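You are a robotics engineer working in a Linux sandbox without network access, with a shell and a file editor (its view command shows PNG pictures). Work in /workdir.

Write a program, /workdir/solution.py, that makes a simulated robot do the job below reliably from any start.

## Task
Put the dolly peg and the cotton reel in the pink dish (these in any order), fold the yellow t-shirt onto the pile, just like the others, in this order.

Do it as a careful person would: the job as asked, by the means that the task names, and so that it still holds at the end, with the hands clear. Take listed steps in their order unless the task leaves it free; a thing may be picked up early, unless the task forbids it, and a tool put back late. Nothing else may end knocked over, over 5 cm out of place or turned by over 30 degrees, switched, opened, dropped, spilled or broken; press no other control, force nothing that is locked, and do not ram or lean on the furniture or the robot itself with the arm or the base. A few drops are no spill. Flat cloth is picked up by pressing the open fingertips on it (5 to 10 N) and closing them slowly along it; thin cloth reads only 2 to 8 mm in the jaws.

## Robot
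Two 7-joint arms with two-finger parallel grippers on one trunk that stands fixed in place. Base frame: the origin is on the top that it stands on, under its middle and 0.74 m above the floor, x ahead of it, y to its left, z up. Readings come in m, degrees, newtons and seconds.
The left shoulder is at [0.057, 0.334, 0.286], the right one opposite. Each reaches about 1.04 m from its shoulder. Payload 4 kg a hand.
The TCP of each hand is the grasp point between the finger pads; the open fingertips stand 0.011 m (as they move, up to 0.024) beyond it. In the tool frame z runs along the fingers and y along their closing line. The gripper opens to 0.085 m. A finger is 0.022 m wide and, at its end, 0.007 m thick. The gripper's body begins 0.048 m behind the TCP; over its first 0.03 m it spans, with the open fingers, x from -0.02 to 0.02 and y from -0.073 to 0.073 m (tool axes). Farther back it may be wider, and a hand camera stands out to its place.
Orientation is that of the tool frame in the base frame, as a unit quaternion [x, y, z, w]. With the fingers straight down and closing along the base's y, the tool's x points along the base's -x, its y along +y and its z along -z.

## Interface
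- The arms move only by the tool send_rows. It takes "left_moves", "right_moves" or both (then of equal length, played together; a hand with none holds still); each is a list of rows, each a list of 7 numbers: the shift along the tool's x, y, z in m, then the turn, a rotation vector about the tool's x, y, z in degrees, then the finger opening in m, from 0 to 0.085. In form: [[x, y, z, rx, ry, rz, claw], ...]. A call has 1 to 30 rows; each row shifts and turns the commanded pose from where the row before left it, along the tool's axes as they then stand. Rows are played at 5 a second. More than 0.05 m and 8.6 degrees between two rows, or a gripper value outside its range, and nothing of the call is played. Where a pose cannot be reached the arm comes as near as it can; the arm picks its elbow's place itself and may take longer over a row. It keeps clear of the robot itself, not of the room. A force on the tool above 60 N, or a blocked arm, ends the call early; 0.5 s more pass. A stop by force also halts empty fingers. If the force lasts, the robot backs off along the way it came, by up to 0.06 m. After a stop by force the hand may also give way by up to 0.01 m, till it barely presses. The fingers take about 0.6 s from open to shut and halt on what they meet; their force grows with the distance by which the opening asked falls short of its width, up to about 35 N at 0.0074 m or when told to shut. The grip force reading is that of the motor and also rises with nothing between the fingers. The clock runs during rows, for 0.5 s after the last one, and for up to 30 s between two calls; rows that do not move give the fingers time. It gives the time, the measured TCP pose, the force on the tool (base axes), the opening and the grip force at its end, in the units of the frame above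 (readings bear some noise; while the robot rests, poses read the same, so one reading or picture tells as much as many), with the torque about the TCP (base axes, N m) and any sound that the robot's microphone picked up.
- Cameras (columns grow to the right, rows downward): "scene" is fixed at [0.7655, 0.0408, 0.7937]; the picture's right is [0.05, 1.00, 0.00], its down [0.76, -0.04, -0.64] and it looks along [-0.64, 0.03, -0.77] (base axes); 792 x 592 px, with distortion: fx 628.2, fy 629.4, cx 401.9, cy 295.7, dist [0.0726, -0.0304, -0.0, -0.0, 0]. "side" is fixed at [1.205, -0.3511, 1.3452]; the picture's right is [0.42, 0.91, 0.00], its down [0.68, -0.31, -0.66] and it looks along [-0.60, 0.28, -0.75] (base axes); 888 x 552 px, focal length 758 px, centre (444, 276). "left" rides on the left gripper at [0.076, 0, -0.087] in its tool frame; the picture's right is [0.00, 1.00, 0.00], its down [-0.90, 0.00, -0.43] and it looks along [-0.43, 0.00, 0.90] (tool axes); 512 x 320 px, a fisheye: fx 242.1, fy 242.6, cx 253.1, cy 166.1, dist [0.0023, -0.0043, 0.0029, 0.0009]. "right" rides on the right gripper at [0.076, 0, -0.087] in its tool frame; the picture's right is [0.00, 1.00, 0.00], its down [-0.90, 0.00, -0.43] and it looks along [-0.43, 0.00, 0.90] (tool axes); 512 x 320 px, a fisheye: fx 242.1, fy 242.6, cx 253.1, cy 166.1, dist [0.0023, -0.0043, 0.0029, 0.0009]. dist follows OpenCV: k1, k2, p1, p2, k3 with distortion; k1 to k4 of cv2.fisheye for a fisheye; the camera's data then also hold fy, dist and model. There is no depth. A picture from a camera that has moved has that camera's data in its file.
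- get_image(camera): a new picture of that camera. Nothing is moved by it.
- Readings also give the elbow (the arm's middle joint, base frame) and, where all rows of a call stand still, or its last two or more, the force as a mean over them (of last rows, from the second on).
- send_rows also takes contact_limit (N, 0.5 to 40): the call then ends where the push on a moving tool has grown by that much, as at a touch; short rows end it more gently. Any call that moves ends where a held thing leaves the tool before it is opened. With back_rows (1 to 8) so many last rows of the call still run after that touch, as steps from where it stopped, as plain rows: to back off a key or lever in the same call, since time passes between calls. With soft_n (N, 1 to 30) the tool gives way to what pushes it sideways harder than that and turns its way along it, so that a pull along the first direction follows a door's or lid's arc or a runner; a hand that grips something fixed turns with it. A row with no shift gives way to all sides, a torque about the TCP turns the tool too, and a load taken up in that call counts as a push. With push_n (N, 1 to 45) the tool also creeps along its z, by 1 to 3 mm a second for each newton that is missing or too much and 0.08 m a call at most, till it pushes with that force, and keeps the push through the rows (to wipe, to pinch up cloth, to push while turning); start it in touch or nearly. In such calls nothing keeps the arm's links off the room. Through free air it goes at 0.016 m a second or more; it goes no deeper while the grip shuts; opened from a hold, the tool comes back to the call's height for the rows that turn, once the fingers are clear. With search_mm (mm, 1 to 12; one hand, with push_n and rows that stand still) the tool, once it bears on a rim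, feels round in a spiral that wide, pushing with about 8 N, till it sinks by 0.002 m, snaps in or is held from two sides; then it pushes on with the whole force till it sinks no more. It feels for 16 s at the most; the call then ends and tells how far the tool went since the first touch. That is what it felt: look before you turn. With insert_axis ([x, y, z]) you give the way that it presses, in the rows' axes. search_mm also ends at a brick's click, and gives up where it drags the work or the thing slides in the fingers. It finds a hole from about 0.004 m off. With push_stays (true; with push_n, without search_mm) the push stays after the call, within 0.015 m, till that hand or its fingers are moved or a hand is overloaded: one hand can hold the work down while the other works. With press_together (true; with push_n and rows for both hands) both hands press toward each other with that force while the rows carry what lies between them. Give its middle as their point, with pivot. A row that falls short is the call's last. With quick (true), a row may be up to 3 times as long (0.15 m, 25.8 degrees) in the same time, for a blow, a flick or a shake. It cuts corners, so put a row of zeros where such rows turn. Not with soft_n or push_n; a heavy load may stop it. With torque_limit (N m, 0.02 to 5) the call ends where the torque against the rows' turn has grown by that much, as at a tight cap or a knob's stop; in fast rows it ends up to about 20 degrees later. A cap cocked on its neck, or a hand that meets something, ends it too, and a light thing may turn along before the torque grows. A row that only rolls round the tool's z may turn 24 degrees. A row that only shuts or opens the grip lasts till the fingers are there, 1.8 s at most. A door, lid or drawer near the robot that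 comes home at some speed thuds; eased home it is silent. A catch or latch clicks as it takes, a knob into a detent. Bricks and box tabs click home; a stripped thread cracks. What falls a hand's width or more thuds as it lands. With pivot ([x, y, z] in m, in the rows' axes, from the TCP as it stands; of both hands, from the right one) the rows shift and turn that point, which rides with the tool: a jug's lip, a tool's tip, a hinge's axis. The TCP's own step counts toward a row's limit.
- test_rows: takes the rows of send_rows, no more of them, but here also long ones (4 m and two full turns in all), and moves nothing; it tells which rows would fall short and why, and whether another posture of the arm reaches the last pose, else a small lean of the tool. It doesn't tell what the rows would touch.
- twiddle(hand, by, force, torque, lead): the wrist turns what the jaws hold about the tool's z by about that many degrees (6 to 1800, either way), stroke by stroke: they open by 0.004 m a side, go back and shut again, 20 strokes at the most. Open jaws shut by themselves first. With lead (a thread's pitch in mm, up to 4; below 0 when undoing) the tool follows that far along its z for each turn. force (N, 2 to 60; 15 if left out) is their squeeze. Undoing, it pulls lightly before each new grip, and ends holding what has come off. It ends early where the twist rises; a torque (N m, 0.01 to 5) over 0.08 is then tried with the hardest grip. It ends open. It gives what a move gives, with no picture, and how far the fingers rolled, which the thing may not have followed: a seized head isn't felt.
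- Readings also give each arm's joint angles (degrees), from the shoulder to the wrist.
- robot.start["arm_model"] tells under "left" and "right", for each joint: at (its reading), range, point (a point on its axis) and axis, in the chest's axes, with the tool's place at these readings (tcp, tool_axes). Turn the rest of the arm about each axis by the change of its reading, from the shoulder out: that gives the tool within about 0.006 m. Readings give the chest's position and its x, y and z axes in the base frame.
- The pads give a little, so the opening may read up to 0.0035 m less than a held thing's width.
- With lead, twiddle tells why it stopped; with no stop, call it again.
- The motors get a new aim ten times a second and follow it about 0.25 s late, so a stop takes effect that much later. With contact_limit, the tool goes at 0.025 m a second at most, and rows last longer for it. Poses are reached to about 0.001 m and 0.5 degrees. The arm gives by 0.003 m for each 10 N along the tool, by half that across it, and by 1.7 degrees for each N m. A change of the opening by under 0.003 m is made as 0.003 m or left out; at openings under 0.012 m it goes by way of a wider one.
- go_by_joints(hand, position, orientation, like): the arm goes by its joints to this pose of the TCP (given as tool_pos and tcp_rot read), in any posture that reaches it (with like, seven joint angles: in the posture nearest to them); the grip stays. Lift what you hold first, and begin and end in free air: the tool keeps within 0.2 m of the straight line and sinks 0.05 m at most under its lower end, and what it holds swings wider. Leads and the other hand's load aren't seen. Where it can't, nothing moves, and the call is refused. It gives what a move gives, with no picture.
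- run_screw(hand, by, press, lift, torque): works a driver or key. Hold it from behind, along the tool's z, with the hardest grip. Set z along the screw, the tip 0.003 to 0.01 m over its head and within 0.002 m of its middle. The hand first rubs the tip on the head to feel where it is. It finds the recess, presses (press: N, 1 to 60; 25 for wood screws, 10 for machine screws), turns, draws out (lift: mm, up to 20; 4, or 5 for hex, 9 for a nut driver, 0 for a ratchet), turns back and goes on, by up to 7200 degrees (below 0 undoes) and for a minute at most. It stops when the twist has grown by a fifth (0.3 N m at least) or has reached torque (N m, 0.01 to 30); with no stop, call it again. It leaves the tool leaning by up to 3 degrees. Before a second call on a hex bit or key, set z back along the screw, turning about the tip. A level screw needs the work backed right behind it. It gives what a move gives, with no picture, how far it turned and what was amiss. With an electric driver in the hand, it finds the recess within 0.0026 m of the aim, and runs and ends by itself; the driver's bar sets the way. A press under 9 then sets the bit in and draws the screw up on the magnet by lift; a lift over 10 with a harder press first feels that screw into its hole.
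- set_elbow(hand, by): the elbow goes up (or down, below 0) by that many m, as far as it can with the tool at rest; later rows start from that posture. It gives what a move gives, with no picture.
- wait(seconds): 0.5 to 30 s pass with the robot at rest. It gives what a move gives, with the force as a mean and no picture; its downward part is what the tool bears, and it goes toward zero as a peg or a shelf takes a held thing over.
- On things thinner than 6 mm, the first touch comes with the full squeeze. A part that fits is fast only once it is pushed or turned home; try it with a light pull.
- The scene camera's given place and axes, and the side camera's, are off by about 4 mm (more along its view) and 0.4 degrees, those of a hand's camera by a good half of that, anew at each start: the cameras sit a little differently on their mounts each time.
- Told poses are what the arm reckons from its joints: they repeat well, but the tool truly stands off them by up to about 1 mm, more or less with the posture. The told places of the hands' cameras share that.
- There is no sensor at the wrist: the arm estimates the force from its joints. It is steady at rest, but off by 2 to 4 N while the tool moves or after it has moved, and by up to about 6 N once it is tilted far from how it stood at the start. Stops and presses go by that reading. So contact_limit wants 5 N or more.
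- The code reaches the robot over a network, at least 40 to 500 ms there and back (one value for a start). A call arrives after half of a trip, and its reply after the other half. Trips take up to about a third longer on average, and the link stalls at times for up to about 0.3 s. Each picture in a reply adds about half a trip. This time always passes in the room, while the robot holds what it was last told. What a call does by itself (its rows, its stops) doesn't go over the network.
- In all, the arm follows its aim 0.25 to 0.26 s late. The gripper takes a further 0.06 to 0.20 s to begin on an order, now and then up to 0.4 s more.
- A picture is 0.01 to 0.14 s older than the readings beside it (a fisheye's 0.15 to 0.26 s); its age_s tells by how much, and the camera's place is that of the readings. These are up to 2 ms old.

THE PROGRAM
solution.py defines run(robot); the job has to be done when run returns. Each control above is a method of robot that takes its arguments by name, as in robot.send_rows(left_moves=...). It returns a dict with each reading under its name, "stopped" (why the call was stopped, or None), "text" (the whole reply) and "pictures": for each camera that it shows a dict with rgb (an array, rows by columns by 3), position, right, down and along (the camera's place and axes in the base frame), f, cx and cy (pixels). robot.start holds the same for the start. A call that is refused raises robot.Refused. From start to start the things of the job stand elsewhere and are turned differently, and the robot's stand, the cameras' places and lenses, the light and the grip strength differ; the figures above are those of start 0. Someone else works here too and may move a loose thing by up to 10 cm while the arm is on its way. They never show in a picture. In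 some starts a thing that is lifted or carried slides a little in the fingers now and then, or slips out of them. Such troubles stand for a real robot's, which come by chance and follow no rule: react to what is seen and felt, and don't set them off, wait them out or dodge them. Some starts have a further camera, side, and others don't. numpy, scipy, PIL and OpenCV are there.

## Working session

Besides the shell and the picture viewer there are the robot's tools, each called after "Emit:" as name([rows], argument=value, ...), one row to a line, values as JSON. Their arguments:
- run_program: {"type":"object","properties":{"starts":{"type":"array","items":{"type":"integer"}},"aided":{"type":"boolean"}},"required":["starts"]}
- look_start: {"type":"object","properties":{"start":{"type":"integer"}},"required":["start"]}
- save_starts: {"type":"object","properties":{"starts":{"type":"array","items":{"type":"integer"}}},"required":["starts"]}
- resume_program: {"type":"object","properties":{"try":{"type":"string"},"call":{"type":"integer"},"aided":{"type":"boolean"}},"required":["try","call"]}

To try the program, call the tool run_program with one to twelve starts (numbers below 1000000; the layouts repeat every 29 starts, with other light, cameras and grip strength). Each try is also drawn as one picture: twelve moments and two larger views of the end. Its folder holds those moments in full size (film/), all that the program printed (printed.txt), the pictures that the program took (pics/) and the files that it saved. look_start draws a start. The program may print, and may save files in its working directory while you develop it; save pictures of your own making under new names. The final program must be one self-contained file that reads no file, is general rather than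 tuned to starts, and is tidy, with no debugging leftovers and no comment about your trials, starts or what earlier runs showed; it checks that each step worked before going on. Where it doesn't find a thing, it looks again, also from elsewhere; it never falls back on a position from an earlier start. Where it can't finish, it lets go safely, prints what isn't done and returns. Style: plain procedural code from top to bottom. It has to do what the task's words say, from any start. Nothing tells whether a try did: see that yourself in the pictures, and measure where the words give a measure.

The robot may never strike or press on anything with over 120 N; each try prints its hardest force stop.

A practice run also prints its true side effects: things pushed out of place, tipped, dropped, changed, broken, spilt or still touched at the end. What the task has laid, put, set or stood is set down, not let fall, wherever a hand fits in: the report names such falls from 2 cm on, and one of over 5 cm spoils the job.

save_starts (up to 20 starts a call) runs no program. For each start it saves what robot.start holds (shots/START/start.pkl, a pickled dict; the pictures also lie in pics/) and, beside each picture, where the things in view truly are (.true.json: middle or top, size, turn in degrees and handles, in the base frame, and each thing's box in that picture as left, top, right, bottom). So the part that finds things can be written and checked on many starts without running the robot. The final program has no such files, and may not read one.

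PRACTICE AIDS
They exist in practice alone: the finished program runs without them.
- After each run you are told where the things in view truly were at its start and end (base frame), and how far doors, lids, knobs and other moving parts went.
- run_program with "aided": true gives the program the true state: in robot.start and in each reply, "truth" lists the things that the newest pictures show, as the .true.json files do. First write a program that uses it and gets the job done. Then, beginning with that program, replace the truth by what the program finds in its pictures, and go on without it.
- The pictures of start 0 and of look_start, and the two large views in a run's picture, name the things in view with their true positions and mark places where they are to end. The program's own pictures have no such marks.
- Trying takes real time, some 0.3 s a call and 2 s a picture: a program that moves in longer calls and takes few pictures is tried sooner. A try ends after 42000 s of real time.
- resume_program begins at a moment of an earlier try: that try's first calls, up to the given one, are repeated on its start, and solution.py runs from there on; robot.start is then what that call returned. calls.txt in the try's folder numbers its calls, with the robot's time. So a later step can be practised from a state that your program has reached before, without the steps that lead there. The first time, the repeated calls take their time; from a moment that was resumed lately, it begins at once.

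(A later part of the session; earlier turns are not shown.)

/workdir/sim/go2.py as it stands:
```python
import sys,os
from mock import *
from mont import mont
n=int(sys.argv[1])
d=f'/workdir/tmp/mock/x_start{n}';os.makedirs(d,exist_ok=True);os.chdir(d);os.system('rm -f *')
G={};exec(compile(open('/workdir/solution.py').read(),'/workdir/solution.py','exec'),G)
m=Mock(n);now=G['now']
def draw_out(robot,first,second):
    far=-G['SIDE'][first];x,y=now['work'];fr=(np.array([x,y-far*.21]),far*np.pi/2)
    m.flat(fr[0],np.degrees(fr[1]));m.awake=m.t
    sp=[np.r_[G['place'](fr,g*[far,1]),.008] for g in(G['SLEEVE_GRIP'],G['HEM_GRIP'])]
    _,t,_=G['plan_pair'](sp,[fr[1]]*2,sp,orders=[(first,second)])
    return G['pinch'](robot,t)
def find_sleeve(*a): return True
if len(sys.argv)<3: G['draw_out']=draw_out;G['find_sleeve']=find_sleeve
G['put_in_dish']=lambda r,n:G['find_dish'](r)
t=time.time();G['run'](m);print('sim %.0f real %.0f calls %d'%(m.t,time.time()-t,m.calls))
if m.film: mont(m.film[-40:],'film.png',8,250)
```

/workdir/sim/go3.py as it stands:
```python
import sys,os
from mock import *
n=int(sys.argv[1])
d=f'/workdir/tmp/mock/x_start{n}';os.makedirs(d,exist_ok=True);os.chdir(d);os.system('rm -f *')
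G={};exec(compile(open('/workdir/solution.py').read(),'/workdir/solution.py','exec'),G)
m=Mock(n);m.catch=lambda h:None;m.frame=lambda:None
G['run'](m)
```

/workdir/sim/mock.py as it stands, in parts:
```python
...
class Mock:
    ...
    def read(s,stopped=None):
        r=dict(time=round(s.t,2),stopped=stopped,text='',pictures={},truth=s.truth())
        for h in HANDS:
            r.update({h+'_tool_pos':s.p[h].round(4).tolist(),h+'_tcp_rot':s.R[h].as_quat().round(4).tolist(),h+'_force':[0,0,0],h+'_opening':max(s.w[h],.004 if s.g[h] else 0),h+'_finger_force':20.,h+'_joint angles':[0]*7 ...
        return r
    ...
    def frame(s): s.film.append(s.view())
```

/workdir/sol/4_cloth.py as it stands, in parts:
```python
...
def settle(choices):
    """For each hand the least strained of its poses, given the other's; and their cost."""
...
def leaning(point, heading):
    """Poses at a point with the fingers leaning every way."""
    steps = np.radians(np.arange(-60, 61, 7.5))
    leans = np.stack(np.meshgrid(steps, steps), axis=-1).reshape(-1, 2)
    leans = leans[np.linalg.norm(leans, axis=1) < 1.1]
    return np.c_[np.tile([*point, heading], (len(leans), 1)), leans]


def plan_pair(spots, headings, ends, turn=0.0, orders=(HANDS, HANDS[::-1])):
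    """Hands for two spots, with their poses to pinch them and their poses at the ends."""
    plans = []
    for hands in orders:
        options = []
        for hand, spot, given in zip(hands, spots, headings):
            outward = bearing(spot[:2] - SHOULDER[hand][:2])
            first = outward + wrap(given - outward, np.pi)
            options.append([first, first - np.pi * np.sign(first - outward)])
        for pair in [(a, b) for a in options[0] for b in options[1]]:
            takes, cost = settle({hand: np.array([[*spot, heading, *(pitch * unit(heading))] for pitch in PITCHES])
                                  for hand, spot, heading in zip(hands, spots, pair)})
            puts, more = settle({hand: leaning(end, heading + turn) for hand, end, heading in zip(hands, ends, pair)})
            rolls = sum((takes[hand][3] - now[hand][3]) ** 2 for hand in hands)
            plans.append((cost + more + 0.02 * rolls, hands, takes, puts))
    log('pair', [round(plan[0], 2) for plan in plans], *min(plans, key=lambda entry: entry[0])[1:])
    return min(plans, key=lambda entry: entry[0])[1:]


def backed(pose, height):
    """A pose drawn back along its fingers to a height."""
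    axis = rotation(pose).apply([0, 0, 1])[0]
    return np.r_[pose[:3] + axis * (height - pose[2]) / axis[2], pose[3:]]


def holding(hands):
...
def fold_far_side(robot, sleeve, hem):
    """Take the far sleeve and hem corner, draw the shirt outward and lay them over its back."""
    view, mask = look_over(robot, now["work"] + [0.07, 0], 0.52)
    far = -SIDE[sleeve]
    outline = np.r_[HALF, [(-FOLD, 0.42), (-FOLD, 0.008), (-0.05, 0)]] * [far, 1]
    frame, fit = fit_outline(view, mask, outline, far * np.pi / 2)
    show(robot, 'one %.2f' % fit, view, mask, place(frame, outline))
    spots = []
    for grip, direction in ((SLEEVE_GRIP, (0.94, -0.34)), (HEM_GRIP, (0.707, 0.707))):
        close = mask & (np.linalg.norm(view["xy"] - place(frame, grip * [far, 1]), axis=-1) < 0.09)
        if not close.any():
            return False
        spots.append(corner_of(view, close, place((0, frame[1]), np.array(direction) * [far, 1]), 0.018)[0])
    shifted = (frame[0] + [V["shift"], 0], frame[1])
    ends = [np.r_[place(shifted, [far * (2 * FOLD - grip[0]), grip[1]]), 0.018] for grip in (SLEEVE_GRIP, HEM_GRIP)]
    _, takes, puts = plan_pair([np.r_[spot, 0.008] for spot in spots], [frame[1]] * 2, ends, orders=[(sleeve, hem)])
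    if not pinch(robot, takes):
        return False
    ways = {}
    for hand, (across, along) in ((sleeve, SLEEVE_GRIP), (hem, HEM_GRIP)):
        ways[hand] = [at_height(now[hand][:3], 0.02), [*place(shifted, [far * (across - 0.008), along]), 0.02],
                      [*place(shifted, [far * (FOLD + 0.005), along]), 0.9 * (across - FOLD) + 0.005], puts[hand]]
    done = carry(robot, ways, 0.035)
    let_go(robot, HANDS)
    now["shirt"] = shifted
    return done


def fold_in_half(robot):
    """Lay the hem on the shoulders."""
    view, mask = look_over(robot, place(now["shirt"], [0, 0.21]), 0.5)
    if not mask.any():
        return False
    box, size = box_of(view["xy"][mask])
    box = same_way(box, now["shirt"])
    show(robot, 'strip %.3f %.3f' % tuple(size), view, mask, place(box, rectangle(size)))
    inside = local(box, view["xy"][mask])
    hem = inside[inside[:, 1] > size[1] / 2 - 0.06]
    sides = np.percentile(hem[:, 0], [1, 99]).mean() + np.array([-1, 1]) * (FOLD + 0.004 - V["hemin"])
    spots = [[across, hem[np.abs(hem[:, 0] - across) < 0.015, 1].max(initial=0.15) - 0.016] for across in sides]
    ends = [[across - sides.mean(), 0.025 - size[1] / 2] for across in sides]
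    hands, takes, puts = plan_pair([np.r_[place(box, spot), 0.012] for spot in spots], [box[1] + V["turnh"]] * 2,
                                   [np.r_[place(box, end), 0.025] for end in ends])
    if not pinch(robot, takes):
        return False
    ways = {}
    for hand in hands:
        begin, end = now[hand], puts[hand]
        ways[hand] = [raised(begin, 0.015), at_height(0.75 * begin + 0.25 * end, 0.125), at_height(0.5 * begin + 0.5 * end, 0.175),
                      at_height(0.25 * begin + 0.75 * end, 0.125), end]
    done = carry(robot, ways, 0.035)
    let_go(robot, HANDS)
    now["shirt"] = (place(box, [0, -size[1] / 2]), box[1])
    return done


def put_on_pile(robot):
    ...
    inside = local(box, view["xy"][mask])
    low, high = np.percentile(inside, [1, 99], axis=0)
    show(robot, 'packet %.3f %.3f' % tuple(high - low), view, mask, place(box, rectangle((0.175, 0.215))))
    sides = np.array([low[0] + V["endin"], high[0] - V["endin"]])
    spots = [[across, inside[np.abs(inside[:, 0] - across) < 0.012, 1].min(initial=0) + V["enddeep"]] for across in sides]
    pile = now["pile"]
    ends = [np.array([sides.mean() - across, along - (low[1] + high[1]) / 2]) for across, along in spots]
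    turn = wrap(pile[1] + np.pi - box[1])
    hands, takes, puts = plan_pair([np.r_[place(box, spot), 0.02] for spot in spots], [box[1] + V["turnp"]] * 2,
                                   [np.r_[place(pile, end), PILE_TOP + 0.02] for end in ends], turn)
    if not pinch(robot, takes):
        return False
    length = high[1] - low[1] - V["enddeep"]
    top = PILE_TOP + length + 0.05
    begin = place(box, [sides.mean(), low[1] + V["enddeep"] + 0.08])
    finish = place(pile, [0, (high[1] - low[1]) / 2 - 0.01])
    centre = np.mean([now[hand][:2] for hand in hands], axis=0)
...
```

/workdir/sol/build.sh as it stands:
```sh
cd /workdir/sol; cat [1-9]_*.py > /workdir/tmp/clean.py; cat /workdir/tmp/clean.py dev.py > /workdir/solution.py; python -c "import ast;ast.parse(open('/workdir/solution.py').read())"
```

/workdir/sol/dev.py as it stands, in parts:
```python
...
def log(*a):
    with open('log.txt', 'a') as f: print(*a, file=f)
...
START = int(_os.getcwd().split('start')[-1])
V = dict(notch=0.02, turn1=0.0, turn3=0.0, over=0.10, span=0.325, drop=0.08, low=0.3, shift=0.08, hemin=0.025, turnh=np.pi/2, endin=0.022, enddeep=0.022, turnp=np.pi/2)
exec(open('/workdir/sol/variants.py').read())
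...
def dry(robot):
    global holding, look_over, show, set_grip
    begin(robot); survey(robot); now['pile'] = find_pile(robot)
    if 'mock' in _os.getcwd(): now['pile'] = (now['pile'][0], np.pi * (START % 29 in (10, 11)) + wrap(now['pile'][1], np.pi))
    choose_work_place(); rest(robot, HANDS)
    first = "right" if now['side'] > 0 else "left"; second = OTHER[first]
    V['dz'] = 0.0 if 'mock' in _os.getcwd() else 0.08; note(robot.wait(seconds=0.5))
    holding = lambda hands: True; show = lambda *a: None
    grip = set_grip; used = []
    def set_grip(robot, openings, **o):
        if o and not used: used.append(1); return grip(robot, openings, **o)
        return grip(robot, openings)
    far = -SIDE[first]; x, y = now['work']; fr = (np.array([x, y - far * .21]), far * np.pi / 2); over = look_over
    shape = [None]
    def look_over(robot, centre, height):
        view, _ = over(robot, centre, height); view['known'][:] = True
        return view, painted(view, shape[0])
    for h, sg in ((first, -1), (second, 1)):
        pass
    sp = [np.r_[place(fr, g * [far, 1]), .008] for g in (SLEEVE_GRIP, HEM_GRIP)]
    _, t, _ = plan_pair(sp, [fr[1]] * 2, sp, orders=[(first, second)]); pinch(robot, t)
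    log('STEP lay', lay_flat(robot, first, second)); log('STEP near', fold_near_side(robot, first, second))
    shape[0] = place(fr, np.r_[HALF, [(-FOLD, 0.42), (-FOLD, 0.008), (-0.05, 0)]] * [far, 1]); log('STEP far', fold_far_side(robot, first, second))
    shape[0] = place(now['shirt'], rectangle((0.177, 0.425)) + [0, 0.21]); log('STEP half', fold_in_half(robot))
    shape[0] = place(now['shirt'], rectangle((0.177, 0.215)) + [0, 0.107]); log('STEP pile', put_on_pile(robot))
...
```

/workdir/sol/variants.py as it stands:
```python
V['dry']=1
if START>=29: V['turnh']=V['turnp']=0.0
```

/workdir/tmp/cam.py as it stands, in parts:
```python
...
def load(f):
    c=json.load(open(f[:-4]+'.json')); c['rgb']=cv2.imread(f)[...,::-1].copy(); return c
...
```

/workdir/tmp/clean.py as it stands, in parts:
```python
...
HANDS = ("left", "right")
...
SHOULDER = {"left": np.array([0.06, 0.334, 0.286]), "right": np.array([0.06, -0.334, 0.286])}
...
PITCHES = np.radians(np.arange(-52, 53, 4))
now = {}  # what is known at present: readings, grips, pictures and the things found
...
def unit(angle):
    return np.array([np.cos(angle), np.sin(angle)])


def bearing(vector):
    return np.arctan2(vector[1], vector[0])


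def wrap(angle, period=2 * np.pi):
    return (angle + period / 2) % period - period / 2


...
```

```bash
cd /workdir/sol; python - <<'E'
s=open('4_cloth.py').read()
old=s[s.index('def plan_pair'):s.index('def backed')]
new='''def plan_pair(spots, headings, ends, turn=0.0, orders=(HANDS, HANDS[::-1])):
    """Hands for two spots, with their poses to pinch them and their poses at the ends.

    Of the headings the first is preferred; on the way to the ends the hands turn by the turn.
    """
    plans = []
    for hands in orders:
        for rank, given in enumerate(headings):
            options = []
            for hand, spot in zip(hands, spots):
                outward = bearing(spot[:2] - SHOULDER[hand][:2])
                first = outward + wrap(given - outward, np.pi)
                options.append([first, first - np.pi * np.sign(first - outward)])
            for pair in [(a, b) for a in options[0] for b in options[1]]:
                takes, cost = settle({hand: np.array([[*spot, heading, *(pitch * unit(heading))] for pitch in PITCHES])
                                      for hand, spot, heading in zip(hands, spots, pair)})
                puts, more = settle({hand: leaning(end, heading + turn) for hand, end, heading in zip(hands, ends, pair)})
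                rolls = sum((takes[hand][3] - now[hand][3]) ** 2 for hand in hands)
                plans.append((cost + more + 0.02 * rolls + V["prefer"] * rank, hands, takes, puts))
    best = min(plans, key=lambda entry: entry[0])
    log('pair %.2f' % best[0], *[f'{h} {best[2][h]} -> {best[3][h]}' for h in best[1]])
    return best[1:]


'''
s=s.replace(old,new)
s=s.replace('[frame[1]] * 2, ends','[frame[1]], ends').replace('[box[1] + V["turnh"]] * 2','box[1] + V["turnh"] + np.array([0, np.pi / 2])').replace('[box[1] + V["turnp"]] * 2','box[1] + V["turnp"] + np.array([0, np.pi / 2])')
open('4_cloth.py','w').write(s)
d=open('dev.py').read()
d=d.replace("V = dict(","V = dict(prefer=1.5, ").replace("[fr[1]] * 2","[fr[1]]")
open('dev.py','w').write(d)
E
sed -i 's/\[fr\[1\]\]\*2/[fr[1]]/' ../sim/go2.py; sh build.sh; cd ../sim; time python go3.py 22; grep -E "pair|STRAIN|STEP|Error" ../tmp/mock/x_start22/log.txt | cut -c1-250
```

```text
Traceback (most recent call last):
  File "/workdir/sim/go3.py", line 6, in <module>
    m=Mock(n);m.catch=lambda h:None;m.frame=lambda:None
  File "/workdir/sim/mock.py", line 25, in __init__
    P=L['folded teal t-shirt'];s.pile=([*P['centre'][:2],.021],[.0945,.1145,.021],P['yaw'])
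      ~^^^^^^^^^^^^^^^^^^^^^^^
KeyError: 'folded teal t-shirt'

real	0m1.060s
user	0m0.933s
sys	0m0.301s
grep: ../tmp/mock/x_start22/log.txt: No such file or directory
```

Emit:
run_program(starts=[0,29,2,31,10,13,22,1,3], aided=true)

```text
start 0: the program ran to its end; ended at 120 s after 43 calls; force stops 0; side effects: none; picture: runs/010_start0/film.png
truly, at the start (base frame, m): dolly peg middle [0.262, 0.011, 0.008], turned -147.0 degrees; dolly dish top [0.196, -0.175, 0.004], turned 81.0 degrees; cotton reel middle [0.456, -0.14, 0.021], turned 151.0 degrees; yellow t-shirt middle [0.195, 0.216, 0.03], its own corners (two of the hem, then the upper outer ends) [[0.231, 0.226, 0.002], [0.255, 0.173, 0.002], [0.25, 0.214, 0.023], [0.167, 0.197, 0.001]], the middle of its top edge [0.203, 0.144, 0.003], 21% lying open; pink dish middle [0.196, -0.175, 0.018], turned 81.0 degrees; folded teal t-shirt middle [0.263, 0.537, 0.031], turned 88.0 degrees; folded red t-shirt middle [0.264, 0.548, 0.01], turned 85.0 degrees
truly, at the end (base frame, m): dolly peg middle [0.262, 0.011, 0.008], turned -147.0 degrees; dolly dish top [0.196, -0.175, 0.004], turned 81.0 degrees; cotton reel middle [0.456, -0.14, 0.021], turned 151.0 degrees; yellow t-shirt middle [0.195, 0.216, 0.03], its own corners (two of the hem, then the upper outer ends) [[0.231, 0.226, 0.002], [0.255, 0.173, 0.002], [0.25, 0.214, 0.023], [0.167, 0.197, 0.001]], the middle of its top edge [0.203, 0.144, 0.003], 21% lying open; folded teal t-shirt middle [0.263, 0.537, 0.031], turned 88.0 degrees; folded red t-shirt middle [0.264, 0.548, 0.01], turned 85.0 degrees

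start 29: the program ran to its end; ended at 114 s after 42 calls; force stops 0; side effects: none; picture: runs/010_start29/film.png
truly, at the start (base frame, m): dolly peg middle [0.262, 0.011, 0.008], turned -147.0 degrees; dolly dish top [0.196, -0.175, 0.004], turned 81.0 degrees; cotton reel middle [0.456, -0.14, 0.021], turned 151.0 degrees; yellow t-shirt middle [0.195, 0.216, 0.03], its own corners (two of the hem, then the upper outer ends) [[0.231, 0.226, 0.002], [0.255, 0.173, 0.002], [0.25, 0.214, 0.023], [0.167, 0.197, 0.001]], the middle of its top edge [0.203, 0.144, 0.003], 21% lying open; pink dish middle [0.196, -0.175, 0.018], turned 81.0 degrees; folded teal t-shirt middle [0.263, 0.537, 0.031], turned 88.0 degrees; folded red t-shirt middle [0.264, 0.548, 0.01], turned 85.0 degrees
truly, at the end (base frame, m): dolly peg middle [0.262, 0.011, 0.008], turned -147.0 degrees; dolly dish top [0.196, -0.175, 0.004], turned 81.0 degrees; cotton reel middle [0.456, -0.14, 0.021], turned 151.0 degrees; yellow t-shirt middle [0.195, 0.216, 0.03], its own corners (two of the hem, then the upper outer ends) [[0.231, 0.226, 0.002], [0.255, 0.173, 0.002], [0.25, 0.214, 0.023], [0.167, 0.197, 0.001]], the middle of its top edge [0.203, 0.144, 0.003], 21% lying open; folded teal t-shirt middle [0.263, 0.537, 0.031], turned 88.0 degrees; folded red t-shirt middle [0.264, 0.548, 0.01], turned 85.0 degrees

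start 2: the program ran to its end; ended at 116 s after 44 calls; force stops 1, the hardest at 60 N; side effects: none; picture: runs/010_start2/film.png
truly, at the start (base frame, m): dolly peg middle [0.332, -0.478, 0.008], turned -92.0 degrees; dolly dish top [0.116, -0.61, 0.004], turned 77.0 degrees; cotton reel middle [0.255, -0.532, 0.021], turned 122.0 degrees; yellow t-shirt middle [0.233, -0.248, 0.03], its own corners (two of the hem, then the upper outer ends) [[0.267, -0.262, 0.002], [0.254, -0.319, 0.002], [0.275, -0.283, 0.023], [0.199, -0.245, 0.001]], the middle of its top edge [0.195, -0.309, 0.003], 21% lying open; folded teal t-shirt middle [0.288, -0.005, 0.031], turned 121.0 degrees; folded red t-shirt middle [0.286, 0.006, 0.01], turned 118.0 degrees; pink dish middle [0.116, -0.61, 0.018], turned 77.0 degrees
truly, at the end (base frame, m): dolly peg middle [0.332, -0.478, 0.008], turned -92.0 degrees; dolly dish top [0.116, -0.61, 0.004], turned 77.0 degrees; cotton reel middle [0.255, -0.532, 0.021], turned 122.0 degrees; yellow t-shirt middle [0.233, -0.248, 0.03], its own corners (two of the hem, then the upper outer ends) [[0.267, -0.262, 0.002], [0.254, -0.319, 0.002], [0.275, -0.283, 0.023], [0.199, -0.245, 0.001]], the middle of its top edge [0.195, -0.309, 0.003], 21% lying open; folded teal t-shirt middle [0.288, -0.005, 0.031], turned 121.0 degrees; folded red t-shirt middle [0.286, 0.006, 0.01], turned 118.0 degrees

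start 31: the program ran to its end; ended at 113 s after 44 calls; force stops 0; side effects: none; picture: runs/010_start31/film.png
truly, at the start (base frame, m): dolly peg middle [0.331, -0.478, 0.008], turned -92.0 degrees; dolly dish top [0.116, -0.61, 0.004], turned 77.0 degrees; cotton reel middle [0.255, -0.532, 0.021], turned 122.0 degrees; yellow t-shirt middle [0.233, -0.248, 0.03], its own corners (two of the hem, then the upper outer ends) [[0.267, -0.262, 0.002], [0.254, -0.319, 0.002], [0.275, -0.283, 0.023], [0.199, -0.246, 0.001]], the middle of its top edge [0.195, -0.309, 0.003], 21% lying open; folded teal t-shirt middle [0.288, -0.005, 0.031], turned 121.0 degrees; folded red t-shirt middle [0.286, 0.006, 0.01], turned 118.0 degrees; pink dish middle [0.116, -0.61, 0.018], turned 77.0 degrees
truly, at the end (base frame, m): dolly peg middle [0.331, -0.478, 0.008], turned -92.0 degrees; dolly dish top [0.116, -0.61, 0.004], turned 77.0 degrees; cotton reel middle [0.255, -0.532, 0.021], turned 122.0 degrees; yellow t-shirt middle [0.233, -0.248, 0.03], its own corners (two of the hem, then the upper outer ends) [[0.267, -0.262, 0.002], [0.254, -0.319, 0.002], [0.275, -0.283, 0.023], [0.199, -0.246, 0.001]], the middle of its top edge [0.195, -0.309, 0.003], 21% lying open; pink dish middle [0.116, -0.61, 0.018], turned 77.0 degrees

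start 10: the program ran to its end; ended at 115 s after 42 calls; force stops 0; side effects: none; picture: runs/010_start10/film.png
truly, at the start (base frame, m): dolly peg middle [0.215, 0.386, 0.008], turned 4.0 degrees; dolly dish top [0.203, 0.555, 0.004], turned -119.0 degrees; cotton reel middle [0.02, 0.546, 0.021], turned -80.0 degrees; yellow t-shirt middle [0.207, 0.194, 0.03], its own corners (two of the hem, then the upper outer ends) [[0.171, 0.204, 0.002], [0.178, 0.262, 0.002], [0.161, 0.224, 0.023], [0.241, 0.196, 0.001]], the middle of its top edge [0.237, 0.26, 0.003], 21% lying open; folded teal t-shirt middle [0.224, -0.053, 0.031], turned -92.0 degrees; folded red t-shirt middle [0.223, -0.064, 0.01], turned -95.0 degrees; pink dish middle [0.203, 0.555, 0.018], turned -119.0 degrees
truly, at the end (base frame, m): dolly peg middle [0.215, 0.386, 0.008], turned 4.0 degrees; dolly dish top [0.203, 0.555, 0.004], turned -119.0 degrees; cotton reel middle [0.02, 0.546, 0.021], turned -80.0 degrees; yellow t-shirt middle [0.207, 0.194, 0.03], its own corners (two of the hem, then the upper outer ends) [[0.171, 0.204, 0.002], [0.178, 0.262, 0.002], [0.161, 0.224, 0.023], [0.241, 0.196, 0.001]], the middle of its top edge [0.237, 0.26, 0.003], 21% lying open; folded teal t-shirt middle [0.224, -0.053, 0.031], turned -92.0 degrees; folded red t-shirt middle [0.223, -0.064, 0.01], turned -95.0 degrees

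start 13: the program ran to its end; ended at 101 s after 42 calls; force stops 0; side effects: none; picture: runs/010_start13/film.png
truly, at the start (base frame, m): dolly peg middle [0.356, -0.163, 0.008], turned -58.0 degrees; dolly dish top [0.225, -0.389, 0.004], turned 121.0 degrees; cotton reel middle [0.376, -0.356, 0.021], turned 53.0 degrees; yellow t-shirt middle [0.234, 0.029, 0.03], its own corners (two of the hem, then the upper outer ends) [[0.271, 0.026, 0.002], [0.276, -0.032, 0.002], [0.285, 0.009, 0.023], [0.201, 0.02, 0.001]], the middle of its top edge [0.218, -0.042, 0.003], 21% lying open; pink dish middle [0.225, -0.389, 0.018], turned 121.0 degrees
truly, at the end (base frame, m): dolly peg middle [0.356, -0.163, 0.008], turned -58.0 degrees; dolly dish top [0.225, -0.389, 0.004], turned 121.0 degrees; cotton reel middle [0.376, -0.356, 0.021], turned 53.0 degrees; yellow t-shirt middle [0.234, 0.029, 0.03], its own corners (two of the hem, then the upper outer ends) [[0.271, 0.026, 0.002], [0.276, -0.032, 0.002], [0.285, 0.009, 0.023], [0.201, 0.02, 0.001]], the middle of its top edge [0.218, -0.042, 0.003], 21% lying open; folded teal t-shirt middle [0.303, 0.272, 0.031], turned 75.0 degrees; folded red t-shirt middle [0.307, 0.281, 0.01], turned 73.0 degrees

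start 22: the program ran to its end; ended at 115 s after 43 calls; force stops 0; side effects: none; picture: runs/010_start22/film.png
truly, at the start (base frame, m): dolly peg middle [0.2, -0.17, 0.008], turned 52.0 degrees; dolly dish top [0.366, 0.003, 0.004], turned -108.0 degrees; cotton reel middle [0.384, -0.172, 0.021], turned -170.0 degrees; yellow t-shirt middle [0.264, 0.256, 0.03], its own corners (two of the hem, then the upper outer ends) [[0.301, 0.257, 0.002], [0.312, 0.2, 0.002], [0.317, 0.241, 0.023], [0.232, 0.244, 0.001]], the middle of its top edge [0.255, 0.184, 0.003], 21% lying open; pink dish middle [0.366, 0.003, 0.018], turned -108.0 degrees
truly, at the end (base frame, m): dolly peg middle [0.2, -0.17, 0.008], turned 52.0 degrees; dolly dish top [0.366, 0.003, 0.004], turned -108.0 degrees; cotton reel middle [0.384, -0.172, 0.021], turned -170.0 degrees; yellow t-shirt middle [0.264, 0.256, 0.03], its own corners (two of the hem, then the upper outer ends) [[0.301, 0.257, 0.002], [0.312, 0.2, 0.002], [0.317, 0.241, 0.023], [0.232, 0.244, 0.001]], the middle of its top edge [0.255, 0.184, 0.003], 21% lying open; folded teal t-shirt middle [0.317, 0.609, 0.031], turned 79.0 degrees; folded red t-shirt middle [0.321, 0.621, 0.01], turned 76.0 degrees

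start 1: the program ran to its end; ended at 109 s after 43 calls; force stops 0; side effects: none; picture: runs/010_start1/film.png
truly, at the start (base frame, m): dolly peg middle [0.364, 0.21, 0.008], turned 56.0 degrees; dolly dish top [0.239, -0.111, 0.004], turned -123.0 degrees; cotton reel middle [0.396, -0.108, 0.021], turned -3.0 degrees; yellow t-shirt middle [0.241, 0.323, 0.03], its own corners (two of the hem, then the upper outer ends) [[0.277, 0.321, 0.002], [0.284, 0.263, 0.002], [0.292, 0.304, 0.023], [0.208, 0.313, 0.001]], the middle of its top edge [0.226, 0.252, 0.003], 21% lying open; pink dish middle [0.239, -0.111, 0.018], turned -123.0 degrees
truly, at the end (base frame, m): dolly peg middle [0.364, 0.21, 0.008], turned 56.0 degrees; dolly dish top [0.239, -0.111, 0.004], turned -123.0 degrees; cotton reel middle [0.396, -0.108, 0.021], turned -3.0 degrees; yellow t-shirt middle [0.241, 0.323, 0.03], its own corners (two of the hem, then the upper outer ends) [[0.277, 0.321, 0.002], [0.284, 0.263, 0.002], [0.292, 0.304, 0.023], [0.208, 0.313, 0.001]], the middle of its top edge [0.226, 0.252, 0.003], 21% lying open; folded teal t-shirt middle [0.152, 0.599, 0.031], turned 76.0 degrees; folded red t-shirt middle [0.156, 0.609, 0.01], turned 73.0 degrees

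start 3: the program ran to its end; ended at 112 s after 43 calls; force stops 0; side effects: none; picture: runs/010_start3/film.png
truly, at the start (base frame, m): dolly peg middle [0.228, -0.098, 0.008], turned -114.0 degrees; dolly dish top [0.008, -0.162, 0.004], turned 85.0 degrees; cotton reel middle [0.383, 0.076, 0.021], turned 2.0 degrees; yellow t-shirt middle [0.123, 0.164, 0.03], its own corners (two of the hem, then the upper outer ends) [[0.158, 0.177, 0.002], [0.187, 0.126, 0.002], [0.178, 0.167, 0.023], [0.097, 0.142, 0.001]], the middle of its top edge [0.138, 0.093, 0.003], 21% lying open
truly, at the end (base frame, m): dolly peg middle [0.228, -0.098, 0.008], turned -114.0 degrees; dolly dish top [0.008, -0.162, 0.004], turned 85.0 degrees; cotton reel middle [0.383, 0.076, 0.021], turned 2.0 degrees; yellow t-shirt middle [0.123, 0.164, 0.03], its own corners (two of the hem, then the upper outer ends) [[0.158, 0.177, 0.002], [0.187, 0.126, 0.002], [0.178, 0.167, 0.023], [0.097, 0.142, 0.001]], the middle of its top edge [0.138, 0.093, 0.003], 21% lying open; folded teal t-shirt middle [0.14, 0.537, 0.031], turned 57.0 degrees; folded red t-shirt middle [0.148, 0.539, 0.01], turned 55.0 degrees
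```

```bash
cd /workdir/runs; for n in 0 29 2 31 10 13 22 1 3; do echo == $n; grep -E -A0 "STRAIN|STEP.*False|Error|STOP|#|REFUSED" 010_start$n/log.txt | cut -c1-260; grep pair 010_start$n/log.txt | tail -2 | cut -c1-220; done; grep -A2 push_n 010_start0/log.txt | cut -c1-200
```

```text
== 0
      # right hand out of reach, approached as far as the arm can: row 11 (row 11: joint 6 at its end (1 is at the shoulder); short by 0.01 m and 1.0 degrees)
--
   STRAIN left 2.49 7 / 9 [ 0.428 -0.19   0.08   0.    -0.419 -0.   ]
--
      # left hand out of reach, approached as far as the arm can: row 6 (row 6: joint 6 at its end (1 is at the shoulder); short by 0.02 m and 0.0 degrees)
pair 0.32 right [ 0.273  0.196  0.012  3.142  0.14  -0.   ] -> [ 0.273 -0.187  0.025  3.142  0.393 -0.393] left [ 0.397  0.196  0.012 -0.     0.    -0.   ] -> [ 0.397 -0.187  0.025 -0.     0.     0.   ]
pair 0.85 right [ 0.269 -0.19   0.02   0.    -0.07  -0.   ] -> [ 0.184  0.47   0.062  1.571 -0.131  0.524] left [ 0.401 -0.19   0.02   0.    -0.419 -0.   ] -> [0.184 0.602 0.062 1.571 0.    0.   ]
== 29
      # right hand out of reach, approached as far as the arm can: row 11 (row 11: joint 6 at its end (1 is at the shoulder); short by 0.045 m and 4.0 degrees)
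--
   STRAIN left 1.41 2 / 3 [ 0.413 -0.187  0.135  1.575 -0.393 -0.001]
--
      # left hand out of reach, approached as far as the arm can: row 3 (row 3: joint 6 at its end (1 is at the shoulder); short by 0.035 m and 0.0 degrees)
pair 0.92 right [0.273 0.196 0.012 1.571 0.    0.838] -> [ 0.273 -0.187  0.025  1.571  0.262 -0.393] left [ 0.397  0.196  0.012  1.571 -0.    -0.419] -> [ 0.397 -0.187  0.025  1.571 -0.393  0.   ]
pair 2.18 right [ 0.269 -0.19   0.02   1.571  0.    -0.14 ] -> [ 0.184  0.471  0.062  3.142 -0.393  0.524] left [ 0.401 -0.19   0.02  -1.571  0.    -0.908] -> [0.184 0.603 0.062 0.    0.    0.   ]
== 2
      # left hand out of reach, approached as far as the arm can: row 9 (row 9: joint 6 at its end (1 is at the shoulder); short by 0.025 m and 2.0 degrees)
--
      # left hand out of reach, approached as far as the arm can: row 3 (row 3: the arm would meet the other arm; short by 0.022 m and 1.0 degrees)
   STRAIN left 5.69 7 / 15 [ 0.379 -0.124  0.213 -1.572  0.114 -0.235]
   STRAIN right 5.69 7 / 15 [ 0.356 -0.037  0.217 -1.578 -0.689  1.003]
--
      # right hand out of reach, approached as far as the arm can: row 14 (row 14: the arm would meet the other arm; short by 0.004 m and 6.0 degrees)
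--
      STOP stopped in row 1 (right hand): the force on the tool passed its limit at 60 N (the readings are from after the stop) (hand on the other arm); the commanded pose is now the measured one
      # stops so far: 1, the hardest at 60 N
      # stopped in row 1 (right hand): the force on the tool passed its limit at 60 N (the readings are from after the stop) (hand on the other arm); the commanded pose is now the measured one
--
      # stops so far: 1, the hardest at 60 N
   STRAIN left 4.51 0 / 4 [ 0.327 -0.056  0.158 -0.5    0.021  0.116]
   STRAIN right 4.51 0 / 4 [ 0.262  0.076  0.16  -0.454 -1.041  0.618]
--
      STOP stopped in row 7 (left hand): the arm was blocked (hand on the other arm); the commanded pose is now the measured one
      # stops so far: 2, the hardest at 60 N
      # stopped in row 7 (left hand): the arm was blocked (hand on the other arm); the commanded pose is now the measured one
STEP pile False
pair 0.59 left [ 0.277 -0.196  0.012 -3.142  0.14   0.   ] -> [ 0.277 -0.579  0.025 -3.142  0.131 -0.785] right [ 0.401 -0.196  0.012 -0.     0.    -0.   ] -> [ 0.401 -0.579  0.025 -0.     0.     0.   ]
pair 2.31 left [ 0.273 -0.582  0.02  -1.571  0.    -0.838] -> [ 0.258 -0.097  0.062  0.55  -0.524  0.131] right [ 0.405 -0.582  0.02  -1.571  0.     0.349] -> [0.189 0.016 0.062 0.55  0.131 0.   ]
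== 31
      # left hand out of reach, approached as far as the arm can: row 9 (row 9: joint 6 at its end (1 is at the shoulder); short by 0.023 m and 2.0 degrees)
--
      # left hand out of reach, approached as far as the arm can: row 3 (row 3: joint 7 at its end (1 is at the shoulder); short by 0.033 m and 1.0 degrees)
   STRAIN left 5.86 12 / 15 [ 0.315 -0.062  0.133 -0.296 -0.046  0.104]
   STRAIN right 5.86 12 / 15 [ 0.246  0.05   0.133 -0.297  0.015  0.198]
--
      # left hand out of reach, approached as far as the arm can: row 4 (row 4: joint 7 at its end (1 is at the shoulder); short by 0.009 m and 2.0 degrees)
--
      # left hand out of reach, approached as far as the arm can: row 3 (row 3: joint 7 at its end (1 is at the shoulder); short by 0.003 m and 3.0 degrees)
--
   STRAIN left 3.49 2 / 3 [ 0.269 -0.457  0.195 -1.158  0.157 -0.531]
   STRAIN right 3.49 2 / 3 [ 0.399 -0.453  0.238 -1.253 -0.473  0.105]
pair 1.43 left [ 0.269 -0.199  0.012 -1.571 -0.    -0.838] -> [ 0.269 -0.582  0.025 -1.571  0.262 -1.047] right [ 0.393 -0.199  0.012 -1.571 -0.     0.419] -> [ 0.393 -0.582  0.025 -1.571  0.     0.   ]
pair 0.82 left [ 0.265 -0.585  0.02  -1.571  0.    -0.838] -> [ 0.254 -0.1    0.062  0.55  -0.524  0.131] right [ 0.397 -0.585  0.02  -1.571 -0.     0.349] -> [0.185 0.012 0.062 0.55  0.131 0.   ]
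== 10
      # right hand out of reach, approached as far as the arm can: row 10 (row 10: joint 6 at its end (1 is at the shoulder); short by 0.036 m and 2.0 degrees)
--
   STRAIN left 2.44 2 / 9 [ 0.625  0.432  0.02  -1.571  0.596 -0.006]
pair 0.39 left [ 0.457  0.109  0.012  0.    -0.279 -0.   ] -> [ 0.457  0.492  0.025  0.    -0.262 -0.262] right [0.333 0.109 0.012 0.    0.279 0.   ] -> [0.333 0.492 0.025 0.    0.131 0.524]
pair 2.24 left [ 0.461  0.495  0.02  -1.571  0.    -0.489] -> [ 0.304  0.017  0.062  0.     0.    -0.524] right [0.329 0.495 0.02  1.571 0.    0.628] -> [ 0.304 -0.115  0.062  3.142  0.     0.   ]
== 13
      # right hand out of reach, approached as far as the arm can: row 11 (row 11: joint 6 at its end (1 is at the shoulder); short by 0.013 m and 0.0 degrees)
--
   STRAIN left 0.84 1 / 14 [ 0.266 -0.293  0.038 -3.148  0.074  0.004]
   STRAIN right 0.84 1 / 14 [ 0.401 -0.294  0.038  0.004  0.002  0.004]
pair 0.37 left [ 0.273  0.091  0.012 -3.142  0.14  -0.   ] -> [ 0.273 -0.292  0.025 -3.142  0.131 -0.262] right [0.397 0.091 0.012 0.    0.    0.   ] -> [ 0.397 -0.292  0.025  0.     0.     0.   ]
pair 1.94 left [ 0.269 -0.295  0.02  -3.142  0.07   0.   ] -> [ 0.212  0.232  0.062 -1.833 -0.131  0.262] right [ 0.401 -0.295  0.02  -0.     0.    -0.   ] -> [ 0.246  0.359  0.062  1.309 -0.785  0.524]
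== 22
      # right hand out of reach, approached as far as the arm can: row 11 (row 11: joint 6 at its end (1 is at the shoulder); short by 0.046 m and 4.0 degrees)
--
   STRAIN left 2.49 7 / 9 [ 0.428 -0.19   0.08   0.    -0.419 -0.   ]
--
      # left hand out of reach, approached as far as the arm can: row 6 (row 6: joint 6 at its end (1 is at the shoulder); short by 0.02 m and 0.0 degrees)
pair 0.32 right [ 0.273  0.196  0.012  3.142  0.14  -0.   ] -> [ 0.273 -0.187  0.025  3.142  0.393 -0.393] left [ 0.397  0.196  0.012 -0.     0.    -0.   ] -> [ 0.397 -0.187  0.025 -0.     0.     0.   ]
pair 1.05 right [ 0.269 -0.19   0.02   0.    -0.07  -0.   ] -> [0.227 0.558 0.062 1.388 0.    0.785] left [ 0.401 -0.19   0.02   0.    -0.419 -0.   ] -> [0.251 0.687 0.062 1.388 0.    0.   ]
== 1
      # right hand out of reach, approached as far as the arm can: row 10 (row 10: joint 6 at its end (1 is at the shoulder); short by 0.008 m and 0.0 degrees)
--
      # left hand out of reach, approached as far as the arm can: row 6 (row 6: joint 6 at its end (1 is at the shoulder); short by 0.011 m and 0.0 degrees)
   STRAIN right 0.82 10 / 15 [0.236 0.516 0.24  0.006 0.346 1.152]
pair 0.31 right [ 0.277  0.196  0.012  3.142  0.14  -0.   ] -> [ 0.277 -0.187  0.025  3.142  0.393 -0.393] left [ 0.401  0.196  0.012 -0.     0.    -0.   ] -> [ 0.401 -0.187  0.025 -0.     0.     0.   ]
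pair 1.57 right [ 0.273 -0.19   0.02  -0.    -0.07   0.   ] -> [ 0.061  0.558  0.062  1.335 -0.654  0.785] left [ 0.405 -0.19   0.02   0.    -0.349 -0.   ] -> [0.092 0.686 0.062 1.335 0.    0.   ]
== 3
      # right hand out of reach, approached as far as the arm can: row 11 (row 11: joint 6 at its end (1 is at the shoulder); short by 0.035 m and 3.0 degrees)
--
   STRAIN left 3.03 7 / 9 [ 0.39  -0.19   0.08  -0.    -0.559  0.   ]
--
      # left hand out of reach, approached as far as the arm can: row 7 (row 7: joint 6 at its end (1 is at the shoulder); short by 0.005 m and 0.0 degrees)
pair 0.32 right [ 0.225  0.196  0.012  3.142  0.07  -0.   ] -> [ 0.225 -0.187  0.025  3.142  0.262 -0.393] left [ 0.349  0.196  0.012  0.    -0.07  -0.   ] -> [ 0.349 -0.187  0.025  0.     0.     0.   ]
pair 1.74 right [ 0.221 -0.19   0.02   0.    -0.209 -0.   ] -> [ 0.037  0.528  0.062  1.021 -0.785  0.654] left [ 0.353 -0.19   0.02  -0.    -0.559  0.   ] -> [ 0.106  0.64   0.062  1.021  0.    -0.131]
15 t=40.8 real=129 pinch/dry {'right_moves': 4, 'left_moves': 4, 'push_n': 8}
      l [0.3929, 0.1941, 0.0248] F[-0.8, 0.5, 1.5] o0.0 g28.4 q[21, 25, -2, 119, 1, 36, -114]
      r [0.493, -0.129, 0.0164] F[-0.2, -0.2, 0.1] o0.0 g28.4 q[12, 39, -20, 97, 17, 48, 50]
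```

```bash
cd /workdir/runs; python - <<'E'
import pickle
s=pickle.load(open('/workdir/shots/0/start.pkl','rb'))
for j in s['arm_model']['right']['joints'] if 'joints' in s['arm_model']['right'] else s['arm_model']['right']: print(j)
E
sed -n '/lay_flat/,$p' 010_start29/log.txt | grep -v "^pair" | cut -c1-150 | head -90
```

```text
at
range
point
axis
slides
tcp
tool_axes
16 t=42.5 real=134 carry/lay_flat/dry {'left_moves': 24, 'right_moves': 24}
      l [0.3617, 0.1949, 0.4327] F[-0.1, 1.4, -0.6] o0.0 g17.9 q[18, 5, -7, 63, 0, 112, -114]
      r [0.392, -0.1298, 0.4539] F[0.0, -0.7, -0.3] o0.0 g18.1 q[27, 15, -7, 47, 2, 117, 58]
      # right hand out of reach, approached as far as the arm can: row 11 (row 11: joint 6 at its end (1 is at the shoulder); short by 0.045 m and 4.0
17 t=45.8 real=145 carry/lay_flat/dry {'right_moves': 12, 'left_moves': 12}
      l [0.1667, 0.1876, 0.0731] F[0.1, 0.9, 1.3] o0.0 g17.4 q[29, 14, -27, 130, 6, 56, -150]
      r [0.163, -0.1329, 0.1695] F[-1.6, 0.4, 0.1] o0.0 g17.8 q[34, -8, -22, 124, -6, 64, 37]
STEP lay True
18 t=48.2 real=153 carry/fold_near_side/dry {'right_moves': 8, 'left_moves': 8}
      l [0.2298, 0.1904, 0.0383] F[-0.6, 0.9, -0.1] o0.0 g17.6 q[22, 19, -22, 131, 10, 45, -142]
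      r [0.3278, -0.1318, 0.0394] F[0.0, -0.7, 0.9] o0.0 g18.6 q[24, 22, -13, 122, 5, 39, 49]
19 t=49.5 real=157 let_go/fold_near_side {'left_moves': 1, 'right_moves': 1}
      l [0.2296, 0.1902, 0.0384] F[-0.3, 0.7, -0.3] o0.0299 g0.1 q[22, 19, -22, 131, 10, 45, -142]
      r [0.3276, -0.1317, 0.0394] F[-0.1, -0.7, 1.0] o0.0299 g0.1 q[25, 22, -13, 122, 5, 38, 49]
20 t=50.8 real=161 let_go/fold_near_side/dry {'left_moves': 3, 'right_moves': 3}
      l [0.2363, 0.1836, 0.1485] F[-0.5, 0.5, -0.9] o0.0299 g0.0 q[19, 6, -23, 118, 3, 69, -133]
      r [0.3292, -0.1319, 0.1498] F[0.2, 0.4, 0.5] o0.0299 g0.0 q[22, 10, -15, 111, 1, 60, 53]
STEP near True
21 t=54.8 real=173 look_over/look_over/fold_far_side {'right_moves': 12, 'left_moves': 12}
      l [0.3804, 0.3791, 0.383] F[0.8, 0.4, 0.7] o0.0 g17.5 q[-4, 2, 5, 76, 0, 102, 9]
      r [0.3438, 0.0211, 0.4217] F[1.1, -0.3, 0.5] o0.0 g17.7 q[44, 25, -14, 39, 6, 117, -3]
22 t=0.0 real=176 take_picture/look_over/look_over/fold_far_side {'camera': 'right'}
23 t=59.9 real=189 pinch/fold_far_side/dry {'right_moves': 14, 'left_moves': 14}
      l [0.3923, 0.1986, 0.0315] F[1.3, -0.3, 0.1] o0.04 g0.1 q[20, 24, -2, 119, 2, 37, -113]
      r [0.4944, -0.1283, 0.0329] F[-0.8, -0.8, 0.2] o0.04 g0.1 q[16, 36, -14, 96, 11, 49, 56]
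24 t=62.0 real=196 pinch/fold_far_side {'right_moves': 4, 'left_moves': 4}
      l [0.3923, 0.1985, 0.0315] F[1.2, -0.3, 0.1] o0.0 g16.6 q[20, 24, -2, 119, 2, 37, -113]
      r [0.4945, -0.1282, 0.0329] F[-0.9, -0.9, 0.2] o0.0 g17.3 q[16, 36, -14, 96, 11, 49, 56]
25 t=65.5 real=208 carry/fold_far_side/dry {'right_moves': 14, 'left_moves': 14}
      l [0.3638, 0.1949, 0.0423] F[1.0, 0.6, 0.0] o0.0 g16.6 q[22, 20, -2, 123, 1, 37, -114]
      r [0.2622, -0.1261, 0.0423] F[-0.1, -0.4, -1.5] o0.0 g17.6 q[28, 17, -20, 130, 10, 35, 34]
26 t=66.8 real=213 let_go/fold_far_side {'left_moves': 1, 'right_moves': 1}
      l [0.3637, 0.195, 0.0421] F[1.0, 0.7, 0.3] o0.0299 g0.0 q[22, 20, -2, 123, 1, 37, -114]
      r [0.2624, -0.1261, 0.0425] F[0.2, -0.5, -1.3] o0.0299 g0.0 q[28, 17, -20, 130, 10, 35, 34]
27 t=68.0 real=217 let_go/fold_far_side/dry {'left_moves': 3, 'right_moves': 3}
      l [0.364, 0.1947, 0.1533] F[0.1, 0.4, -0.1] o0.0299 g0.0 q[23, 8, -1, 112, 0, 59, -114]
      r [0.2619, -0.1262, 0.1527] F[-0.2, 2.0, 0.6] o0.0299 g0.0 q[23, 3, -23, 118, 2, 58, 43]
STEP far True
28 t=71.1 real=227 look_over/look_over/fold_in_half {'right_moves': 12, 'left_moves': 12}
      l [0.3816, 0.3798, 0.3834] F[0.8, 0.4, -0.1] o0.0 g18.4 q[2, 2, 12, 75, 0, 103, 10]
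      r [0.3515, 0.0183, 0.4015] F[0.7, -0.2, -1.0] o0.0 g17.4 q[40, 24, -20, 45, 8, 112, -5]
29 t=0.0 real=229 take_picture/look_over/look_over/fold_in_half {'camera': 'right'}
30 t=76.3 real=244 pinch/fold_in_half/dry {'right_moves': 15, 'left_moves': 15}
      l [0.3986, 0.2081, 0.0391] F[1.0, 0.8, 0.9] o0.04 g0.1 q[5, 24, 7, 124, -44, 41, -52]
      r [0.274, 0.1681, 0.0369] F[1.6, -0.8, 2.0] o0.04 g0.1 q[14, 53, -56, 125, -20, -22, 71]
31 t=78.6 real=250 pinch/fold_in_half {'right_moves': 4, 'left_moves': 4}
      l [0.3984, 0.2076, 0.039] F[2.0, 0.9, -0.2] o0.0 g18.2 q[5, 24, 7, 124, -44, 41, -52]
      r [0.2742, 0.1681, 0.0369] F[1.7, -0.7, 2.1] o0.0 g18.1 q[14, 53, -56, 125, -20, -22, 71]
32 t=82.4 real=263 carry/fold_in_half/dry {'right_moves': 15, 'left_moves': 15}
      l [0.4059, -0.1867, 0.0464] F[0.4, 1.5, -0.9] o0.0 g18.0 q[50, 66, 7, 33, -22, 98, -136]
      r [0.2683, -0.1783, 0.0484] F[0.6, 1.1, -1.9] o0.0 g17.7 q[54, 22, -13, 130, 36, 51, -5]
33 t=83.7 real=267 let_go/fold_in_half {'left_moves': 1, 'right_moves': 1}
      l [0.406, -0.1866, 0.0469] F[-0.1, 1.3, -0.4] o0.0299 g0.2 q[50, 66, 7, 33, -22, 97, -136]
      r [0.2684, -0.1781, 0.0485] F[0.5, 1.3, -2.0] o0.0299 g0.1 q[54, 22, -13, 130, 36, 51, -5]
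   STRAIN left 1.41 2 / 3 [ 0.413 -0.187  0.135  1.575 -0.393 -0.001]
34 t=85.9 real=273 let_go/fold_in_half/dry {'left_moves': 3, 'right_moves': 3}
      l [0.4226, -0.1858, 0.1207] F[-0.1, -0.8, -0.5] o0.0299 g0.2 q[47, 70, 6, 8, -24, 116, -142]
      r [0.2565, -0.1606, 0.1584] F[-0.4, -0.5, -1.5] o0.0299 g0.0 q[52, 9, -17, 118, 26, 72, 9]
      # left hand out of reach, approached as far as the arm can: row 3 (row 3: joint 6 at its end (1 is at the shoulder); short by 0.035 m and 0.0 de
STEP half True
35 t=89.8 real=286 look_over/look_over/put_on_pile {'right_moves': 13, 'left_moves': 13}
      l [0.3798, 0.2678, 0.3851] F[0.4, 0.0, 0.2] o0.0 g18.1 q[13, 2, 2, 75, 0, 102, -11]
      r [0.3412, -0.1071, 0.3248] F[0.4, -0.4, -1.5] o0.0 g17.4 q[36, 6, -3, 82, 0, 92, 0]
36 t=0.0 real=288 take_picture/look_over/look_over/put_on_pile {'camera': 'right'}
37 t=94.7 real=301 pinch/put_on_pile/dry {'right_moves': 16, 'left_moves': 16}
      l [0.3999, -0.1593, 0.0447] F[1.4, 0.5, 1.1] o0.04 g0.1 q[0, 60, -58, 111, -36, -3, 101]
      r [0.2676, -0.186, 0.0454] F[1.3, 0.2, 0.0] o0.04 g0.1 q[35, 15, -8, 131, 12, 40, 38]
38 t=96.6 real=306 pinch/put_on_pile {'right_moves': 4, 'left_moves': 4}
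      l [0.3998, -0.1592, 0.0447] F[1.4, 0.6, 0.9] o0.0 g17.4 q[0, 60, -58, 111, -36, -4, 101]
      r [0.2677, -0.1858, 0.0455] F[1.3, 0.3, -0.1] o0.0 g17.8 q[35, 15, -8, 131, 12, 40, 38]
39 t=103.8 real=328 carry/put_on_pile/dry {'right_moves': 28, 'left_moves': 28}
      l [0.3592, 0.6036, 0.3048] F[-0.2, -0.5, 0.3] o0.0 g17.9 q[-37, 10, 8, 81, -3, 86, 45]
      r [0.3587, 0.4503, 0.2898] F[-0.3, -0.2, 1.8] o0.0 g18.1 q[63, 40, -14, 76, 118, 12, 2]
40 t=110.4 real=349 carry/put_on_pile/dry {'right_moves': 14, 'left_moves': 14}
      l [0.1848, 0.6047, 0.0865] F[-0.1, 1.3, 0.7] o0.0 g17.7 q[-52, 11, 16, 125, -4, 45, 71]
      r [0.1945, 0.4596, 0.0817] F[-0.8, 0.2, 1.0] o0.0 g18.4 q[54, 80, -90, 36, 61, 67, 92]
41 t=111.7 real=353 let_go/put_on_pile {'left_moves': 1, 'right_moves': 1}
      l [0.1849, 0.6047, 0.0864] F[-0.1, 1.3, 0.7] o0.0299 g0.1 q[-52, 11, 16, 125, -4, 45, 71]
      r [0.1945, 0.4596, 0.0816] F[-0.6, 0.1, 0.9] o0.0299 g0.0 q[54, 80, -90, 36, 61, 67, 92]
42 t=113.7 real=359 let_go/put_on_pile/dry {'left_moves': 3, 'right_moves': 3}
      l [0.1848, 0.6045, 0.1951] F[0.4, -0.1, 1.0] o0.0299 g0.0 q[-50, 1, 16, 112, 0, 67, 67]
      r [0.213, 0.4344, 0.1912] F[0.6, 0.6, -0.2] o0.0299 g0.0 q[54, 72, -92, 30, 58, 78, 93]
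STEP pile True
```

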